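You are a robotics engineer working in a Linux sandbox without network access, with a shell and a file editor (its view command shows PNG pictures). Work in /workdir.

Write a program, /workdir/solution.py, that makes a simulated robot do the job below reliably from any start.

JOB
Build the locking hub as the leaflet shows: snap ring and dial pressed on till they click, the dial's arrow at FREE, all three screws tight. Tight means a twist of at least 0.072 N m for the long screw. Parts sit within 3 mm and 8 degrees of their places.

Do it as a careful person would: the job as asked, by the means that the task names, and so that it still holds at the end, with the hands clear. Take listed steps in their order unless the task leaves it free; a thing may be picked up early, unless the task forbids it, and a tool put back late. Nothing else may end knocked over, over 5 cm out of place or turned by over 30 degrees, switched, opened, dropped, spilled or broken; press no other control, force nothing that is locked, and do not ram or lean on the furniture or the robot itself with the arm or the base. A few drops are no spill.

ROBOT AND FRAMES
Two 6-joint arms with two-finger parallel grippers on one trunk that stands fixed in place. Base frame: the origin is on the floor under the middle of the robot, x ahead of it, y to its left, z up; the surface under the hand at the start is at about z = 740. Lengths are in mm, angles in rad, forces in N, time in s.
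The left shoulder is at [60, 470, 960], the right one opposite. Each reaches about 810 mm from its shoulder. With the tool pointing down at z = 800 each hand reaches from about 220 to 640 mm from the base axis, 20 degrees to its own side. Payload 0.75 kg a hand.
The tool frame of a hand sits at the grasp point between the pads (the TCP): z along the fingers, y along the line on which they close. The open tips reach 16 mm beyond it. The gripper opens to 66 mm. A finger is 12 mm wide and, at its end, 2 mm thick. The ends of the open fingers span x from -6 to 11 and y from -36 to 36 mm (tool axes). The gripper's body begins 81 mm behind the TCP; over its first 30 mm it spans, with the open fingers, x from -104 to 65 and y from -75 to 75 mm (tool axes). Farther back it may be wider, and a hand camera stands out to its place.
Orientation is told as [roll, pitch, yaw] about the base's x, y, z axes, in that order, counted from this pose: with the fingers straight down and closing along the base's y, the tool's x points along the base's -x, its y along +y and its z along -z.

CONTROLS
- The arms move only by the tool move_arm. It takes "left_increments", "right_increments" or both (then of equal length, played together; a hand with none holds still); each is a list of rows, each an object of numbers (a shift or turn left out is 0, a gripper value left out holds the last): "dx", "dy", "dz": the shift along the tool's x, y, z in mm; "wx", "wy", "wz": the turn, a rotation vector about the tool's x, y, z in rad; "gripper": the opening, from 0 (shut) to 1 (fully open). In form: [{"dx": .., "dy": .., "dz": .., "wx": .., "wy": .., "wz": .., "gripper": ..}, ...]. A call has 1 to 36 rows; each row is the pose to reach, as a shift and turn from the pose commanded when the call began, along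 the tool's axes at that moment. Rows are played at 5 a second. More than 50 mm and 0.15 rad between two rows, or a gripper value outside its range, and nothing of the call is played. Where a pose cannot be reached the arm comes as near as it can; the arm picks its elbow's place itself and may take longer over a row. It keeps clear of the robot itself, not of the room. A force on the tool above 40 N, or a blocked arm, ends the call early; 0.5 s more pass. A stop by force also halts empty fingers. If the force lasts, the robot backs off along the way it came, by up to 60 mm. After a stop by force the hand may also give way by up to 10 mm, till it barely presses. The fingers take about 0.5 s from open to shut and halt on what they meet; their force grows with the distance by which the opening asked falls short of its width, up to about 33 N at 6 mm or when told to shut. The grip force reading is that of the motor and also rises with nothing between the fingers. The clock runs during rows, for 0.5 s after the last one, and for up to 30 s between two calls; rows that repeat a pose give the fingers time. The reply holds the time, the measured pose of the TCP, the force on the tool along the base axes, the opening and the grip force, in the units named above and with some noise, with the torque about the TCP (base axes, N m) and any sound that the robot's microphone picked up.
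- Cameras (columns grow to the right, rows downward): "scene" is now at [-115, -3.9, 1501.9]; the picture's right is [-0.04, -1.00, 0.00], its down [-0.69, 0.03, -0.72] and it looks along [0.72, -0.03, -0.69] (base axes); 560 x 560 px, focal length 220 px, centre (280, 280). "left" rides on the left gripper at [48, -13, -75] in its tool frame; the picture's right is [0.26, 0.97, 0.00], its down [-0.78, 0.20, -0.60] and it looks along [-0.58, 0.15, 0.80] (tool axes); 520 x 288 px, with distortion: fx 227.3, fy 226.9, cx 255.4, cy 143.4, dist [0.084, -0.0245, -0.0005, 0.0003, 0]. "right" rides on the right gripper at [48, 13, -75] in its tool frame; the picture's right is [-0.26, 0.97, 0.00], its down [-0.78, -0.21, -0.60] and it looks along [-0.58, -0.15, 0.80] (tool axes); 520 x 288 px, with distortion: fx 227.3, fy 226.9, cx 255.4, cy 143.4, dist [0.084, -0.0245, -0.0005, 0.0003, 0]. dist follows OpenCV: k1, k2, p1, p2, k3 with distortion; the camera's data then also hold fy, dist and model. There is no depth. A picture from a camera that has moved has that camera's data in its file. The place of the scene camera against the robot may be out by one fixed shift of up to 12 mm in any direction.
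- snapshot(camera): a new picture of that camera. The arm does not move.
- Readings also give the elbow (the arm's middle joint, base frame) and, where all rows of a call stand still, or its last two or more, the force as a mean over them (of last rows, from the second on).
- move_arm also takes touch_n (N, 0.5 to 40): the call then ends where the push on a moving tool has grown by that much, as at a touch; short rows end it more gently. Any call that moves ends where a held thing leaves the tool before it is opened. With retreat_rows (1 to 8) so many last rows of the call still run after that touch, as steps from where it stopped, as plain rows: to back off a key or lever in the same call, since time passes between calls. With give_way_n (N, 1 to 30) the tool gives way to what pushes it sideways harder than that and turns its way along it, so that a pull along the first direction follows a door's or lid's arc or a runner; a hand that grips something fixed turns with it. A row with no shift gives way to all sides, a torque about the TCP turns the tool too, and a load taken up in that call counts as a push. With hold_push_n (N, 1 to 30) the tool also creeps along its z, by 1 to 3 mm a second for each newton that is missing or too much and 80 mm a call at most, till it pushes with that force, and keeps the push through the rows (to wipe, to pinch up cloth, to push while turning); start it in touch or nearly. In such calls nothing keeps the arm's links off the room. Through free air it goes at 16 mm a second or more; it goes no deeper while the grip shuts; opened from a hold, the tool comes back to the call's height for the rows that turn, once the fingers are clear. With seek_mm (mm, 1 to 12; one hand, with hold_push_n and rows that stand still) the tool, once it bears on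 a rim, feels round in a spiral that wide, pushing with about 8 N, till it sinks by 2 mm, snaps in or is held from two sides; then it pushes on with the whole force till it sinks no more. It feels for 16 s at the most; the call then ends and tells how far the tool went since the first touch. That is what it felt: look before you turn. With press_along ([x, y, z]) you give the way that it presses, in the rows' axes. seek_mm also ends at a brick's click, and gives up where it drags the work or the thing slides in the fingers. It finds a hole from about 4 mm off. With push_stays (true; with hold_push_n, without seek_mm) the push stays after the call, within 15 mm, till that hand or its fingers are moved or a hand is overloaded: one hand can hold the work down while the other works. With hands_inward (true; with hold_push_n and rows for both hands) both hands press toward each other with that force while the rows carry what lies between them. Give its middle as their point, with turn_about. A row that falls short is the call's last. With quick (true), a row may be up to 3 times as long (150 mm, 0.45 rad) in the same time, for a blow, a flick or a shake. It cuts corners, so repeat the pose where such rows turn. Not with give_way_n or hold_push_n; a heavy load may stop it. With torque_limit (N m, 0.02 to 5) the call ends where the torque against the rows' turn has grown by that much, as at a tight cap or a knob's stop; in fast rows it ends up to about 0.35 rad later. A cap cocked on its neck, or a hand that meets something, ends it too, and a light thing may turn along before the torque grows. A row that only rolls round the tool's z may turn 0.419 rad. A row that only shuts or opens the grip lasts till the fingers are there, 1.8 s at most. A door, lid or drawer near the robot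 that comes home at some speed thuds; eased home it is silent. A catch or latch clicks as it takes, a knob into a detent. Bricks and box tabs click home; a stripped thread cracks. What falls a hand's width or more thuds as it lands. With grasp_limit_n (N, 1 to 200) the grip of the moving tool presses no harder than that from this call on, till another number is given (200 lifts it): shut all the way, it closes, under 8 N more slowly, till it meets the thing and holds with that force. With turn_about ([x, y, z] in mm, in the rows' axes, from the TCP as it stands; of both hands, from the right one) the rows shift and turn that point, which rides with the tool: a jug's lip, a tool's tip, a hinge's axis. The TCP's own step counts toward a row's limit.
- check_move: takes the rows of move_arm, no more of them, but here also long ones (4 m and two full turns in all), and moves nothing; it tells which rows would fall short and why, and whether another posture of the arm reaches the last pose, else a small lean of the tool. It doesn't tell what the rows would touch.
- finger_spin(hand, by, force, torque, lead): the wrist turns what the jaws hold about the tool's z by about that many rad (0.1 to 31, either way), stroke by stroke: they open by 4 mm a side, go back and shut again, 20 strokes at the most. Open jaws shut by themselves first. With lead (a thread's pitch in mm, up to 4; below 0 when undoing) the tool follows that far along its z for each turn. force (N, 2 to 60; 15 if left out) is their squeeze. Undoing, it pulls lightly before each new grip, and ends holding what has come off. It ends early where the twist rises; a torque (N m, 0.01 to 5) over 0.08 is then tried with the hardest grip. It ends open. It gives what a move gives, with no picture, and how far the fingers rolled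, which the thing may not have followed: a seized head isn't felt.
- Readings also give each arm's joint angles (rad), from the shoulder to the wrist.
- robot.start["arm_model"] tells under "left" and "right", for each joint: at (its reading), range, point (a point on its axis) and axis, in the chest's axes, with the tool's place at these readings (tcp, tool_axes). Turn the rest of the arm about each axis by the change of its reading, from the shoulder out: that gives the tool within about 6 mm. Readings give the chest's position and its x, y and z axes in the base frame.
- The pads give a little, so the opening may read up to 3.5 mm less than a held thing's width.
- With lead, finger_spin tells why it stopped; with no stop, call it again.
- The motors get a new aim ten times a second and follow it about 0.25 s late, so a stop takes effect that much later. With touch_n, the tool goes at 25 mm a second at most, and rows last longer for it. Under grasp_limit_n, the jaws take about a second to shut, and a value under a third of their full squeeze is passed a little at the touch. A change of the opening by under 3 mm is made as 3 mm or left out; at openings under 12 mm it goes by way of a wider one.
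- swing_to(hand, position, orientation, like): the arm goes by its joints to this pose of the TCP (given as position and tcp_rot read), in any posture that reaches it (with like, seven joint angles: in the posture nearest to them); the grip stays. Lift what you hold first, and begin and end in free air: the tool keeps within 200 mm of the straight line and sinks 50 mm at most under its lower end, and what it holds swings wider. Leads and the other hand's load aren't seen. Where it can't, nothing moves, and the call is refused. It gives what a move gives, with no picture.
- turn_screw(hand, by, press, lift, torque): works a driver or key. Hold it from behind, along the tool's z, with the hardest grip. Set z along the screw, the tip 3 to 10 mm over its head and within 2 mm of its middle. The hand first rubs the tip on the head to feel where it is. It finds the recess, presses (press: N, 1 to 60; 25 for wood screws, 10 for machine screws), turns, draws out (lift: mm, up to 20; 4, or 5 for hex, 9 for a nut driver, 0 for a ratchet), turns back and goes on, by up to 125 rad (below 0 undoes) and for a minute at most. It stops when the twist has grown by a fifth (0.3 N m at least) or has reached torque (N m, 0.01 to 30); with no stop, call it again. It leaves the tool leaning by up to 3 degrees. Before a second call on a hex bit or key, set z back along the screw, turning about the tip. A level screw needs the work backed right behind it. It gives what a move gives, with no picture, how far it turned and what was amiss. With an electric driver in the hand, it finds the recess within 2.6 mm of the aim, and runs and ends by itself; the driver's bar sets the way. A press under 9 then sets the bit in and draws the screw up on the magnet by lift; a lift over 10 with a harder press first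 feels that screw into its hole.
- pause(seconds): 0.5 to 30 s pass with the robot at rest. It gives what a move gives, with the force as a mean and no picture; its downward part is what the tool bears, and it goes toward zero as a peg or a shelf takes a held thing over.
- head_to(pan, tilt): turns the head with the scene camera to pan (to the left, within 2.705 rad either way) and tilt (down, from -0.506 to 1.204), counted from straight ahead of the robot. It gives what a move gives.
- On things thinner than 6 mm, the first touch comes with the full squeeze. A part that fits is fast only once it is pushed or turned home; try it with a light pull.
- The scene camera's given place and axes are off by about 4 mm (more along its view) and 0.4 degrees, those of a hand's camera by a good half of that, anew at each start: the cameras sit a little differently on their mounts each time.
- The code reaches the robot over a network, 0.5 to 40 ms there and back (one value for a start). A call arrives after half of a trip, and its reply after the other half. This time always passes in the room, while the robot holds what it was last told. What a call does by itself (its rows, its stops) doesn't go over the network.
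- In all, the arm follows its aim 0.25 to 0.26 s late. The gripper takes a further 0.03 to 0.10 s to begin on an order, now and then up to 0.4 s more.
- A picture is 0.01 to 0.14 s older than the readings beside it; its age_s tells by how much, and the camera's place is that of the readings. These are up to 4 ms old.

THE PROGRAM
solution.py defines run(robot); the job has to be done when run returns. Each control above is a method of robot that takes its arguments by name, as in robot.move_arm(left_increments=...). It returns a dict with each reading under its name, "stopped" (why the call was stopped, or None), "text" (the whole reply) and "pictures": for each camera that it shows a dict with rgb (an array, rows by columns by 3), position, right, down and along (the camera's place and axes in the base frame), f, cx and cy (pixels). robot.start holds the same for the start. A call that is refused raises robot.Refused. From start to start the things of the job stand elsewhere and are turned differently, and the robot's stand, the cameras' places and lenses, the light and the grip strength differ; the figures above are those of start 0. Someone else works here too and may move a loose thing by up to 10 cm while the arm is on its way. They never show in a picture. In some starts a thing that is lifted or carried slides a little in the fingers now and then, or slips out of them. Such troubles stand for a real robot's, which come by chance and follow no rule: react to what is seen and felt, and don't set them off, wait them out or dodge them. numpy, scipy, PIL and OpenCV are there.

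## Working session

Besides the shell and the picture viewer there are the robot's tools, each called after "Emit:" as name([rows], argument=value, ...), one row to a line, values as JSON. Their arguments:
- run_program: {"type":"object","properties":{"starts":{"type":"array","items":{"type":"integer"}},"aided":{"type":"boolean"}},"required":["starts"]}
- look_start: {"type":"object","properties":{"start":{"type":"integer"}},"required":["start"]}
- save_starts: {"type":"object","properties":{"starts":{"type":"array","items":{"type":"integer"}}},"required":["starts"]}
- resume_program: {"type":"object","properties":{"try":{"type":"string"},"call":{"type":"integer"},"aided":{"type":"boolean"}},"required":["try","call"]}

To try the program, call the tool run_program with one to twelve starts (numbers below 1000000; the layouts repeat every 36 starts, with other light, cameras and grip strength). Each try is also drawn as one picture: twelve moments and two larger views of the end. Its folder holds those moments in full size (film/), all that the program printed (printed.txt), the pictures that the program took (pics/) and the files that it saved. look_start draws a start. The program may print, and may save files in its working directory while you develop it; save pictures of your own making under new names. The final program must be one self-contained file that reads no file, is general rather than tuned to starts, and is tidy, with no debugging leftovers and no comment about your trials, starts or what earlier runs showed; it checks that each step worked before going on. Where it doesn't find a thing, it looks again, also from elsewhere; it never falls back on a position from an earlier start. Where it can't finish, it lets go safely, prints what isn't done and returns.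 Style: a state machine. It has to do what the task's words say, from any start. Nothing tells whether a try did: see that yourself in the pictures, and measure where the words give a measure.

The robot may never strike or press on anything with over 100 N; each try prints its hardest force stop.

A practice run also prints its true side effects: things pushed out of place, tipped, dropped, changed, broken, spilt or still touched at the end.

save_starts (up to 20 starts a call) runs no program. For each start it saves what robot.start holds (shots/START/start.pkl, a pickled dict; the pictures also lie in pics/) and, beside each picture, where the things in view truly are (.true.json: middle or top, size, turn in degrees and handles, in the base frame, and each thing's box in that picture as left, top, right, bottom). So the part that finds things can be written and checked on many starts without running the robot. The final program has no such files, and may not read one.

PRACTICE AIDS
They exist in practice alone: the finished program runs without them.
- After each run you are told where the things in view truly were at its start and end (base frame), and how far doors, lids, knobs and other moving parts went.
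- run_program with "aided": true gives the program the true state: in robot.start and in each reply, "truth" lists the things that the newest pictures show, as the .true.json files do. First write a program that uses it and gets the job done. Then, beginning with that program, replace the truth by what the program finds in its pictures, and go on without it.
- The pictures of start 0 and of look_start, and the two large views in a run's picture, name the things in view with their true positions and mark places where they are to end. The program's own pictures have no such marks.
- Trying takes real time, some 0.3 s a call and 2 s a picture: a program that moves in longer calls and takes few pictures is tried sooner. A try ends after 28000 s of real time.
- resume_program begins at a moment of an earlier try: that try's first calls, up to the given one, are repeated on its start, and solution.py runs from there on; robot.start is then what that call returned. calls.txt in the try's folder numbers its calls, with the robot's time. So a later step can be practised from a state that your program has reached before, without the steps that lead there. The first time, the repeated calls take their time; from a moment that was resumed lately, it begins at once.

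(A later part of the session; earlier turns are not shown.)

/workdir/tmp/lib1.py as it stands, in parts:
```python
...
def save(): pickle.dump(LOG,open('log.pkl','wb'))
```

View /workdir/tmp/fail_last.png

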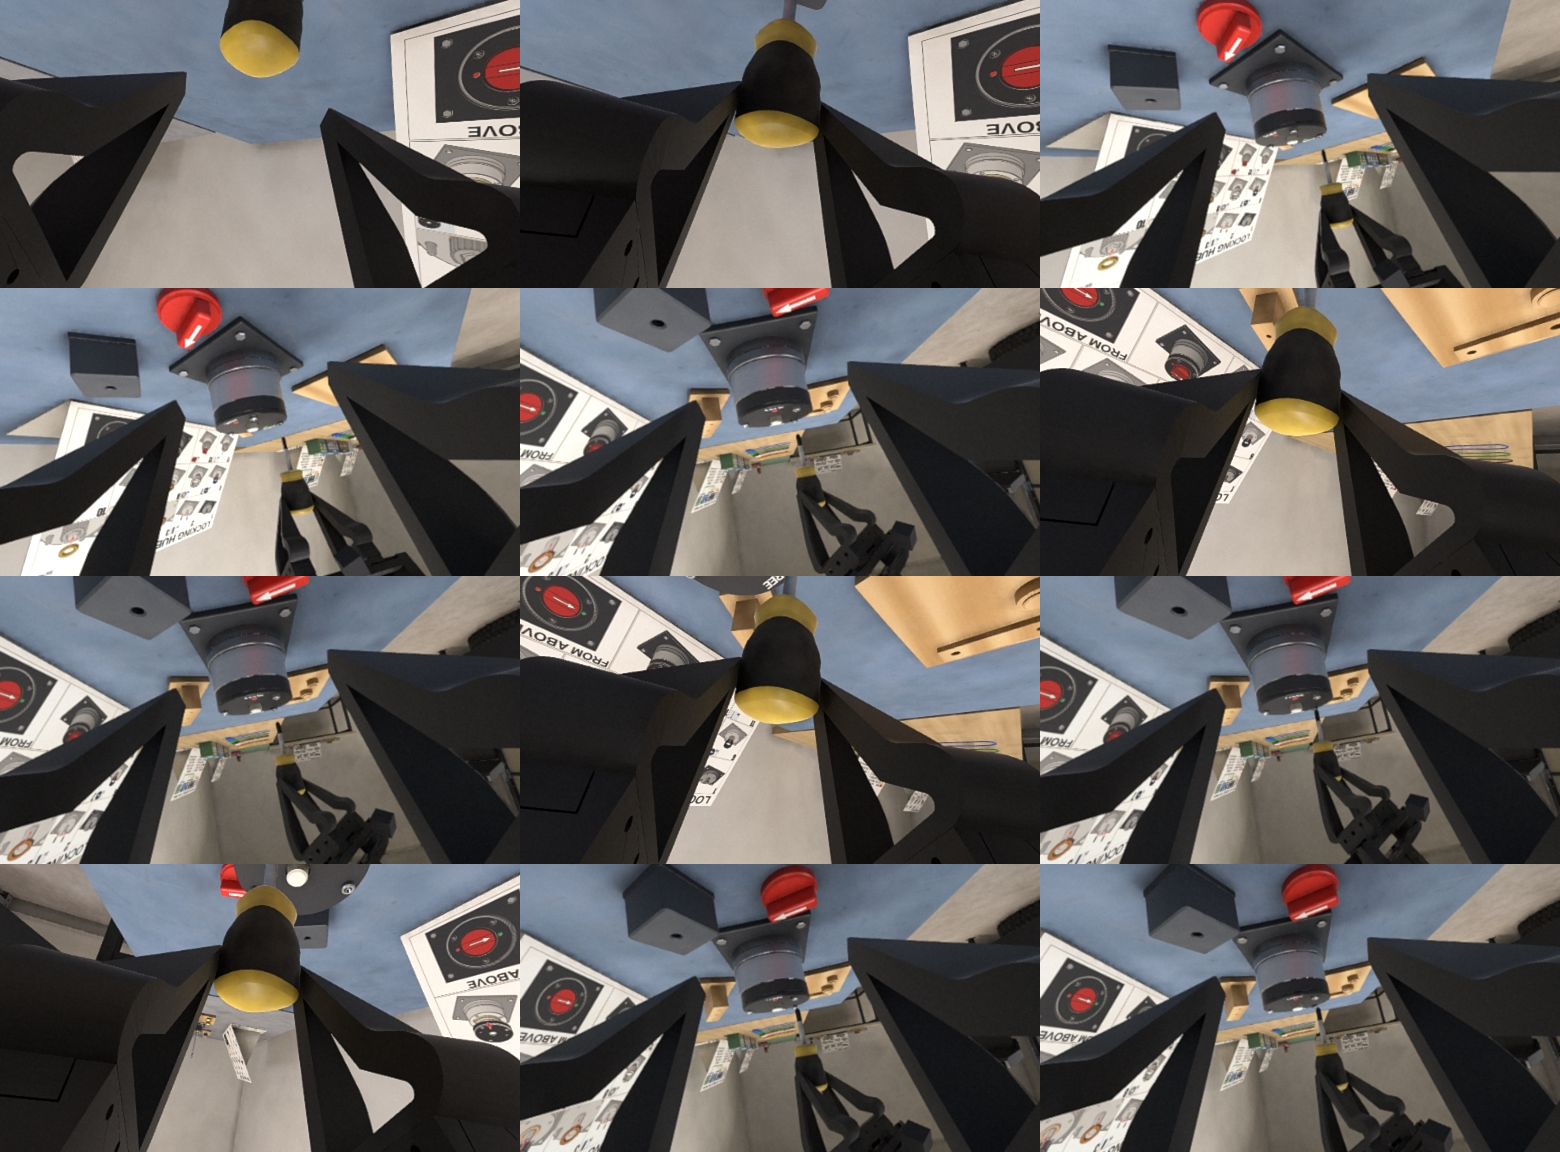

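```bash
cd /workdir; cat runs/069_start39152/printed.txt | tail -5; python3 - <<'EOF'
from PIL import Image
a=Image.open('runs/069_start39152/film.png').convert('RGB')
b=Image.open('runs/069_start39152/film/11_3225s.png').convert('RGB')
c=Image.open('runs/069_start39152/film/10_2868s.png').convert('RGB')
W=Image.new('RGB',(1500,500))
W.paste(a.crop((230,690,400,830)).resize((500,412),Image.LANCZOS),(0,0))
W.paste(b.crop((240,90,420,240)).resize((500,416),Image.LANCZOS),(500,0))
W.paste(c.crop((240,90,420,240)).resize((500,416),Image.LANCZOS),(1000,0))
W.save('tmp/fail_end.png')
import glob
S=[50125,42798,3330,29045,6466,7837,7476,66293,71352,62451,29064]
W=Image.new('RGB',(520*3,288*4))
for i,s in enumerate(S):
    ps=sorted(glob.glob('runs/069_start%d/pics/*.png'%s), key=lambda f:int(f.split('/')[-1].split('_')[0]))
    W.paste(Image.open(ps[-2]).convert('RGB').resize((520,288)),(520*(i%3),288*(i//3)))
W.save('tmp/ends.png')
EOF
```

```text
Setback: the hand was stopped on its way.
Setback: the hand was stopped on its way.
Setback: the hand was stopped on its way.
Setback: the hand was stopped on its way.
Not done: the hub dial is not fitted; a screw is not tight; a screw is not tight; a screw is not tight.
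```

View /workdir/tmp/fail_end.png

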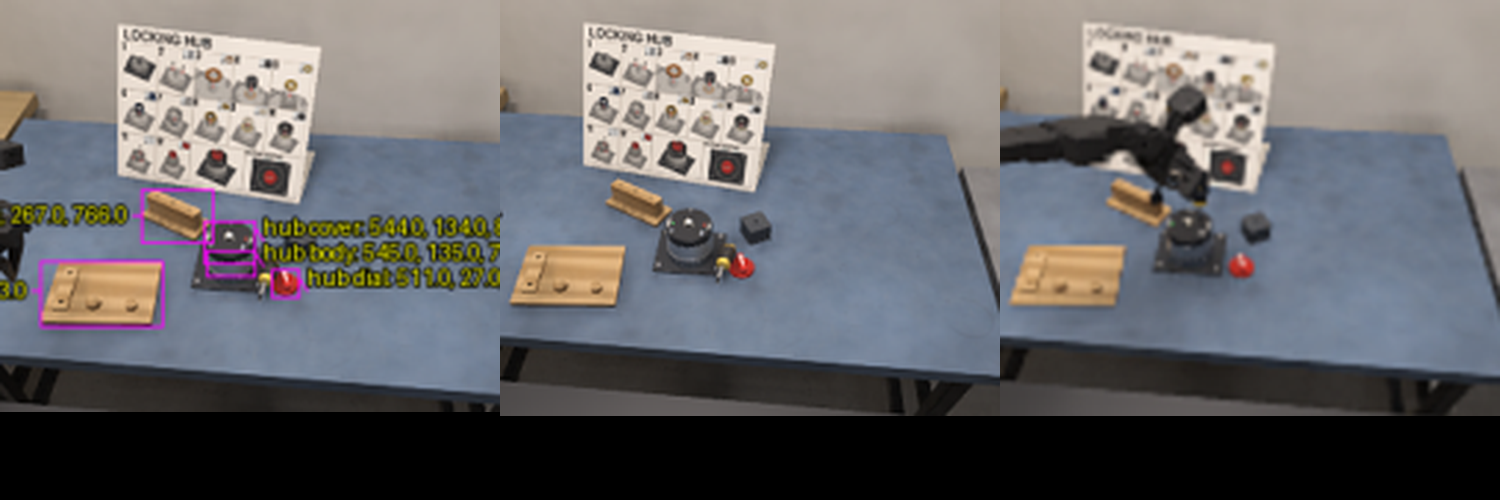

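View /workdir/tmp/ends.png

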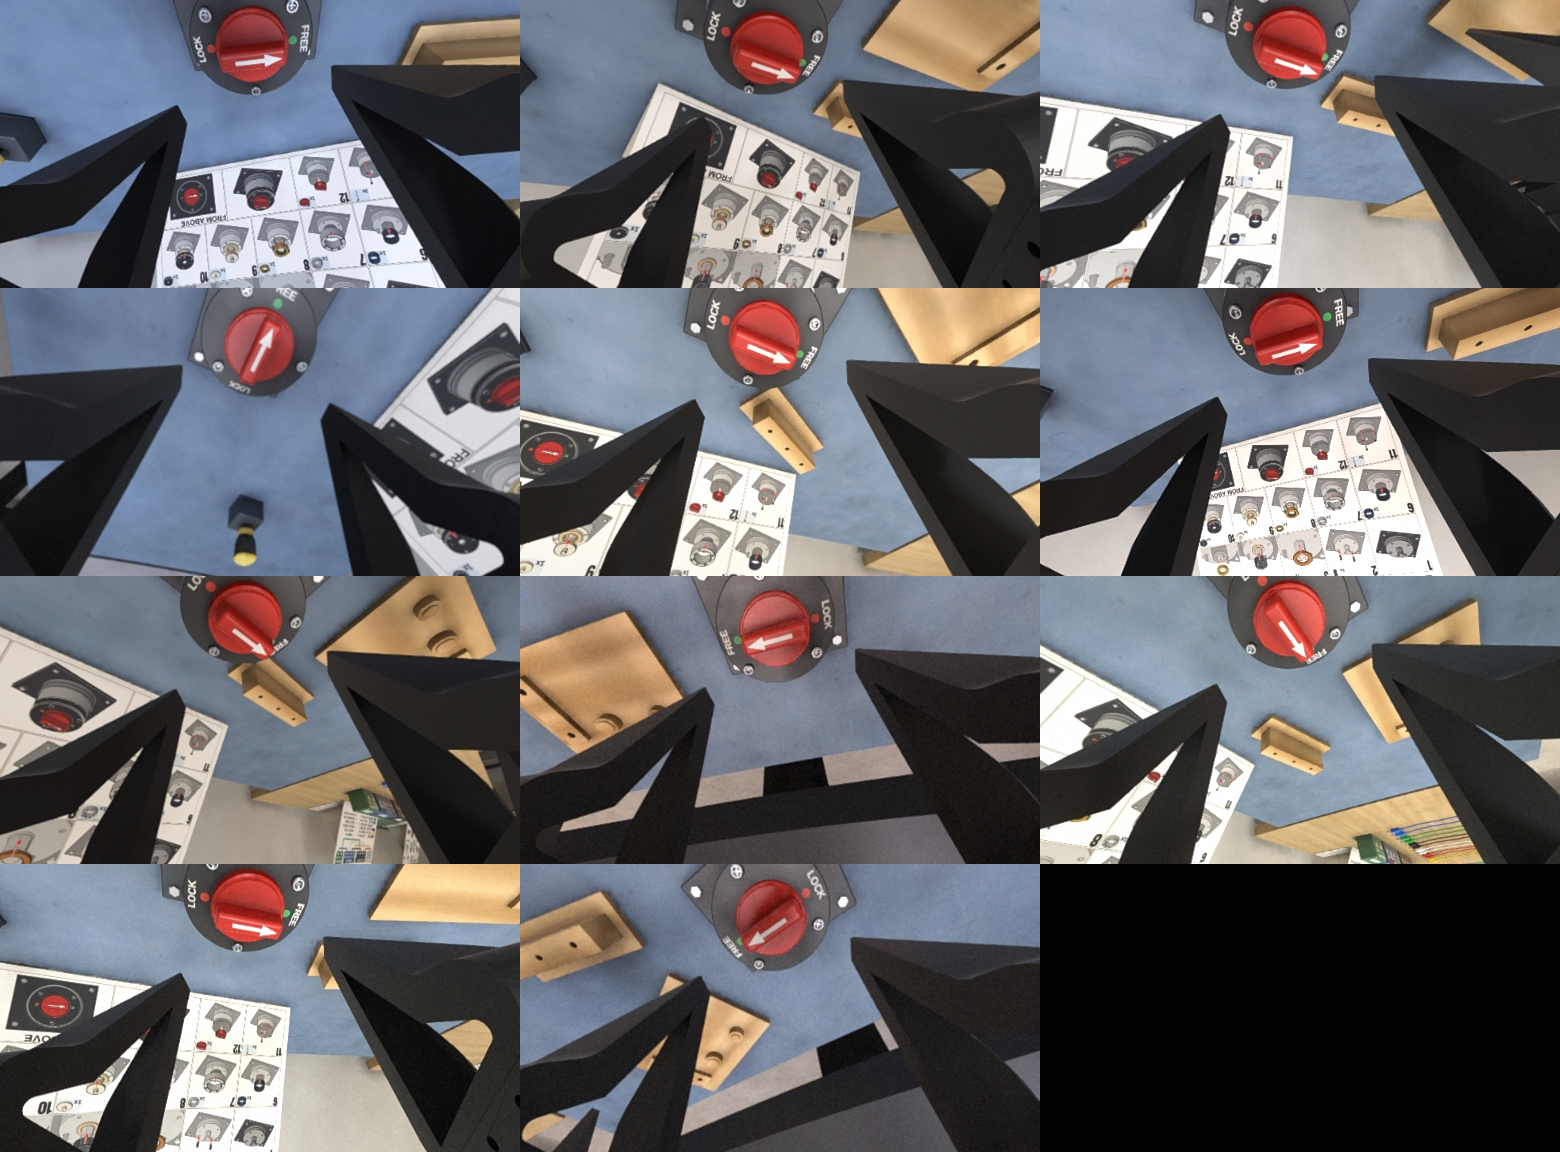

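```bash
cd /workdir; cmp solution.py runs/069_start29064/solution.py && echo "solution.py == tested file"; grep -n "force=" src/h_work.py | cut -c1-170; python3 - <<'EOF'
import re
for s in [50125,42798,3330,29045,39152,6466,7837,7476,66293,71352,62451,29064]:
    C=[]
    for l in open('runs/069_start%d/calls.txt'%s):
        m=re.match(r'\s*(\d+) ([\d.]+) s (\w+)',l)
        if m: C.append((float(m[2]),m[3]))
    d=[(C[i][0]-C[i-1][0],C[i][1],C[i][0]) for i in range(1,len(C))]
    out=[]
    for i in range(3,len(d)-4):
        # a press: approach (2.1 s), three rows (1.1 s), n two-row pushes, relax, rise, check_move
        if d[i][1]=='move_arm' and 1.03<d[i][0]<1.25 and d[i-1][1]=='move_arm' and 2.0<d[i-1][0]<2.6:
            j=i+1
            while j<len(d) and d[j][1]=='move_arm' and 0.75<d[j][0]<1.03: j+=1
            if j-i-1>=2 and j+1<len(d) and d[j][1]=='move_arm' and d[j+1][1]=='check_move': out.append('%d@%ds'%(j-i-2,d[i][2]))
    print(s,' '.join(out))
EOF
for r in runs/065_start*; do echo -n "$(basename $r): "; grep -i "heard" $r/dbg.txt | grep -ic "snap\|click"; done | tr '\n' ' '
```

```text
solution.py == tested file
50125 6@284s 6@402s 6@420s 2@568s
42798 6@275s 6@296s 6@396s 2@538s 4@2036s
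3330 6@287s 6@311s 6@397s 6@418s
29045 6@489s 6@508s 3@689s
39152 6@567s 6@655s 4@815s
6466 6@313s 3@589s 2@2435s
7837 6@295s 6@318s 6@415s 3@611s
7476 6@279s 6@372s
66293 6@376s 6@395s 3@556s
71352 6@371s 6@390s 2@578s
62451 6@284s 6@304s 6@392s 4@548s
29064 6@318s 6@394s 6@411s
065_start184: 4 065_start32: 4 065_start33: 2 065_start34: 4 065_start35: 4 065_start56: 2 065_start57: 4 065_start60: 4 065_start62: 4 065_start64: 4 065_start65: 4 065_start66: 4 
```

```bash
cd /workdir; python3 - <<'EOF'
import re
for s in [50125,42798,3330,29045,6466,7837,7476,66293,71352,62451,29064]:
    C=[]
    for l in open('runs/069_start%d/calls.txt'%s):
        m=re.match(r'\s*(\d+) ([\d.]+) s (\w+)',l)
        if m: C.append((float(m[2]),m[3]))
    d=[(C[i][0]-C[i-1][0],C[i][1],C[i][0]) for i in range(1,len(C))]
    out=[]
    for i in range(len(d)):
        # a run of moves with no picture before or after it: travel, approach, pushes, relax, rise
        if d[i][1]=='check_move':
            j=i+1
            while j<len(d) and d[j][1]=='move_arm': j+=1
            if j<len(d) and d[j][1]=='check_move' and j-i-1>=6 and (d[i][2]<850 or d[i][2]>d[-1][2]-130):
                t=[x[0] for x in d[i+1:j]]
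                k=max(n for n,x in enumerate(t[:-1]) if x>1.9)
                out.append('%d@%ds'%(len(t)-k-4,d[i][2]))
    print(s,' '.join(out),'end',int(d[-1][2]))
EOF
```

```text
50125 6@273s 6@295s 6@390s 6@412s 2@561s 5@2709s end 2747
42798 6@267s 6@286s 6@369s 6@388s 2@531s 4@2024s end 2060
3330 6@281s 6@298s 6@380s 6@407s 3@572s 5@1999s end 2034
29045 6@400s 6@417s 6@481s 6@499s 3@678s 2@2244s end 2284
6466 6@276s 6@298s 6@386s 6@410s 3@578s 2@2423s end 2462
7837 6@284s 6@305s 6@381s 6@402s 3@602s 5@2570s end 2603
7476 6@270s 6@289s 6@361s 4@382s 2@566s 3@1967s end 1993
66293 6@277s 6@297s 6@364s 6@385s 3@549s 2@690s 4@2342s end 2377
71352 6@266s 6@290s 6@361s 6@382s 2@571s 5@1979s end 2014
62451 6@276s 6@295s 6@365s 6@387s 4@543s 3@2206s end 2239
29064 6@291s 6@310s 6@385s 6@404s 3@562s 5@1926s end 1962
```

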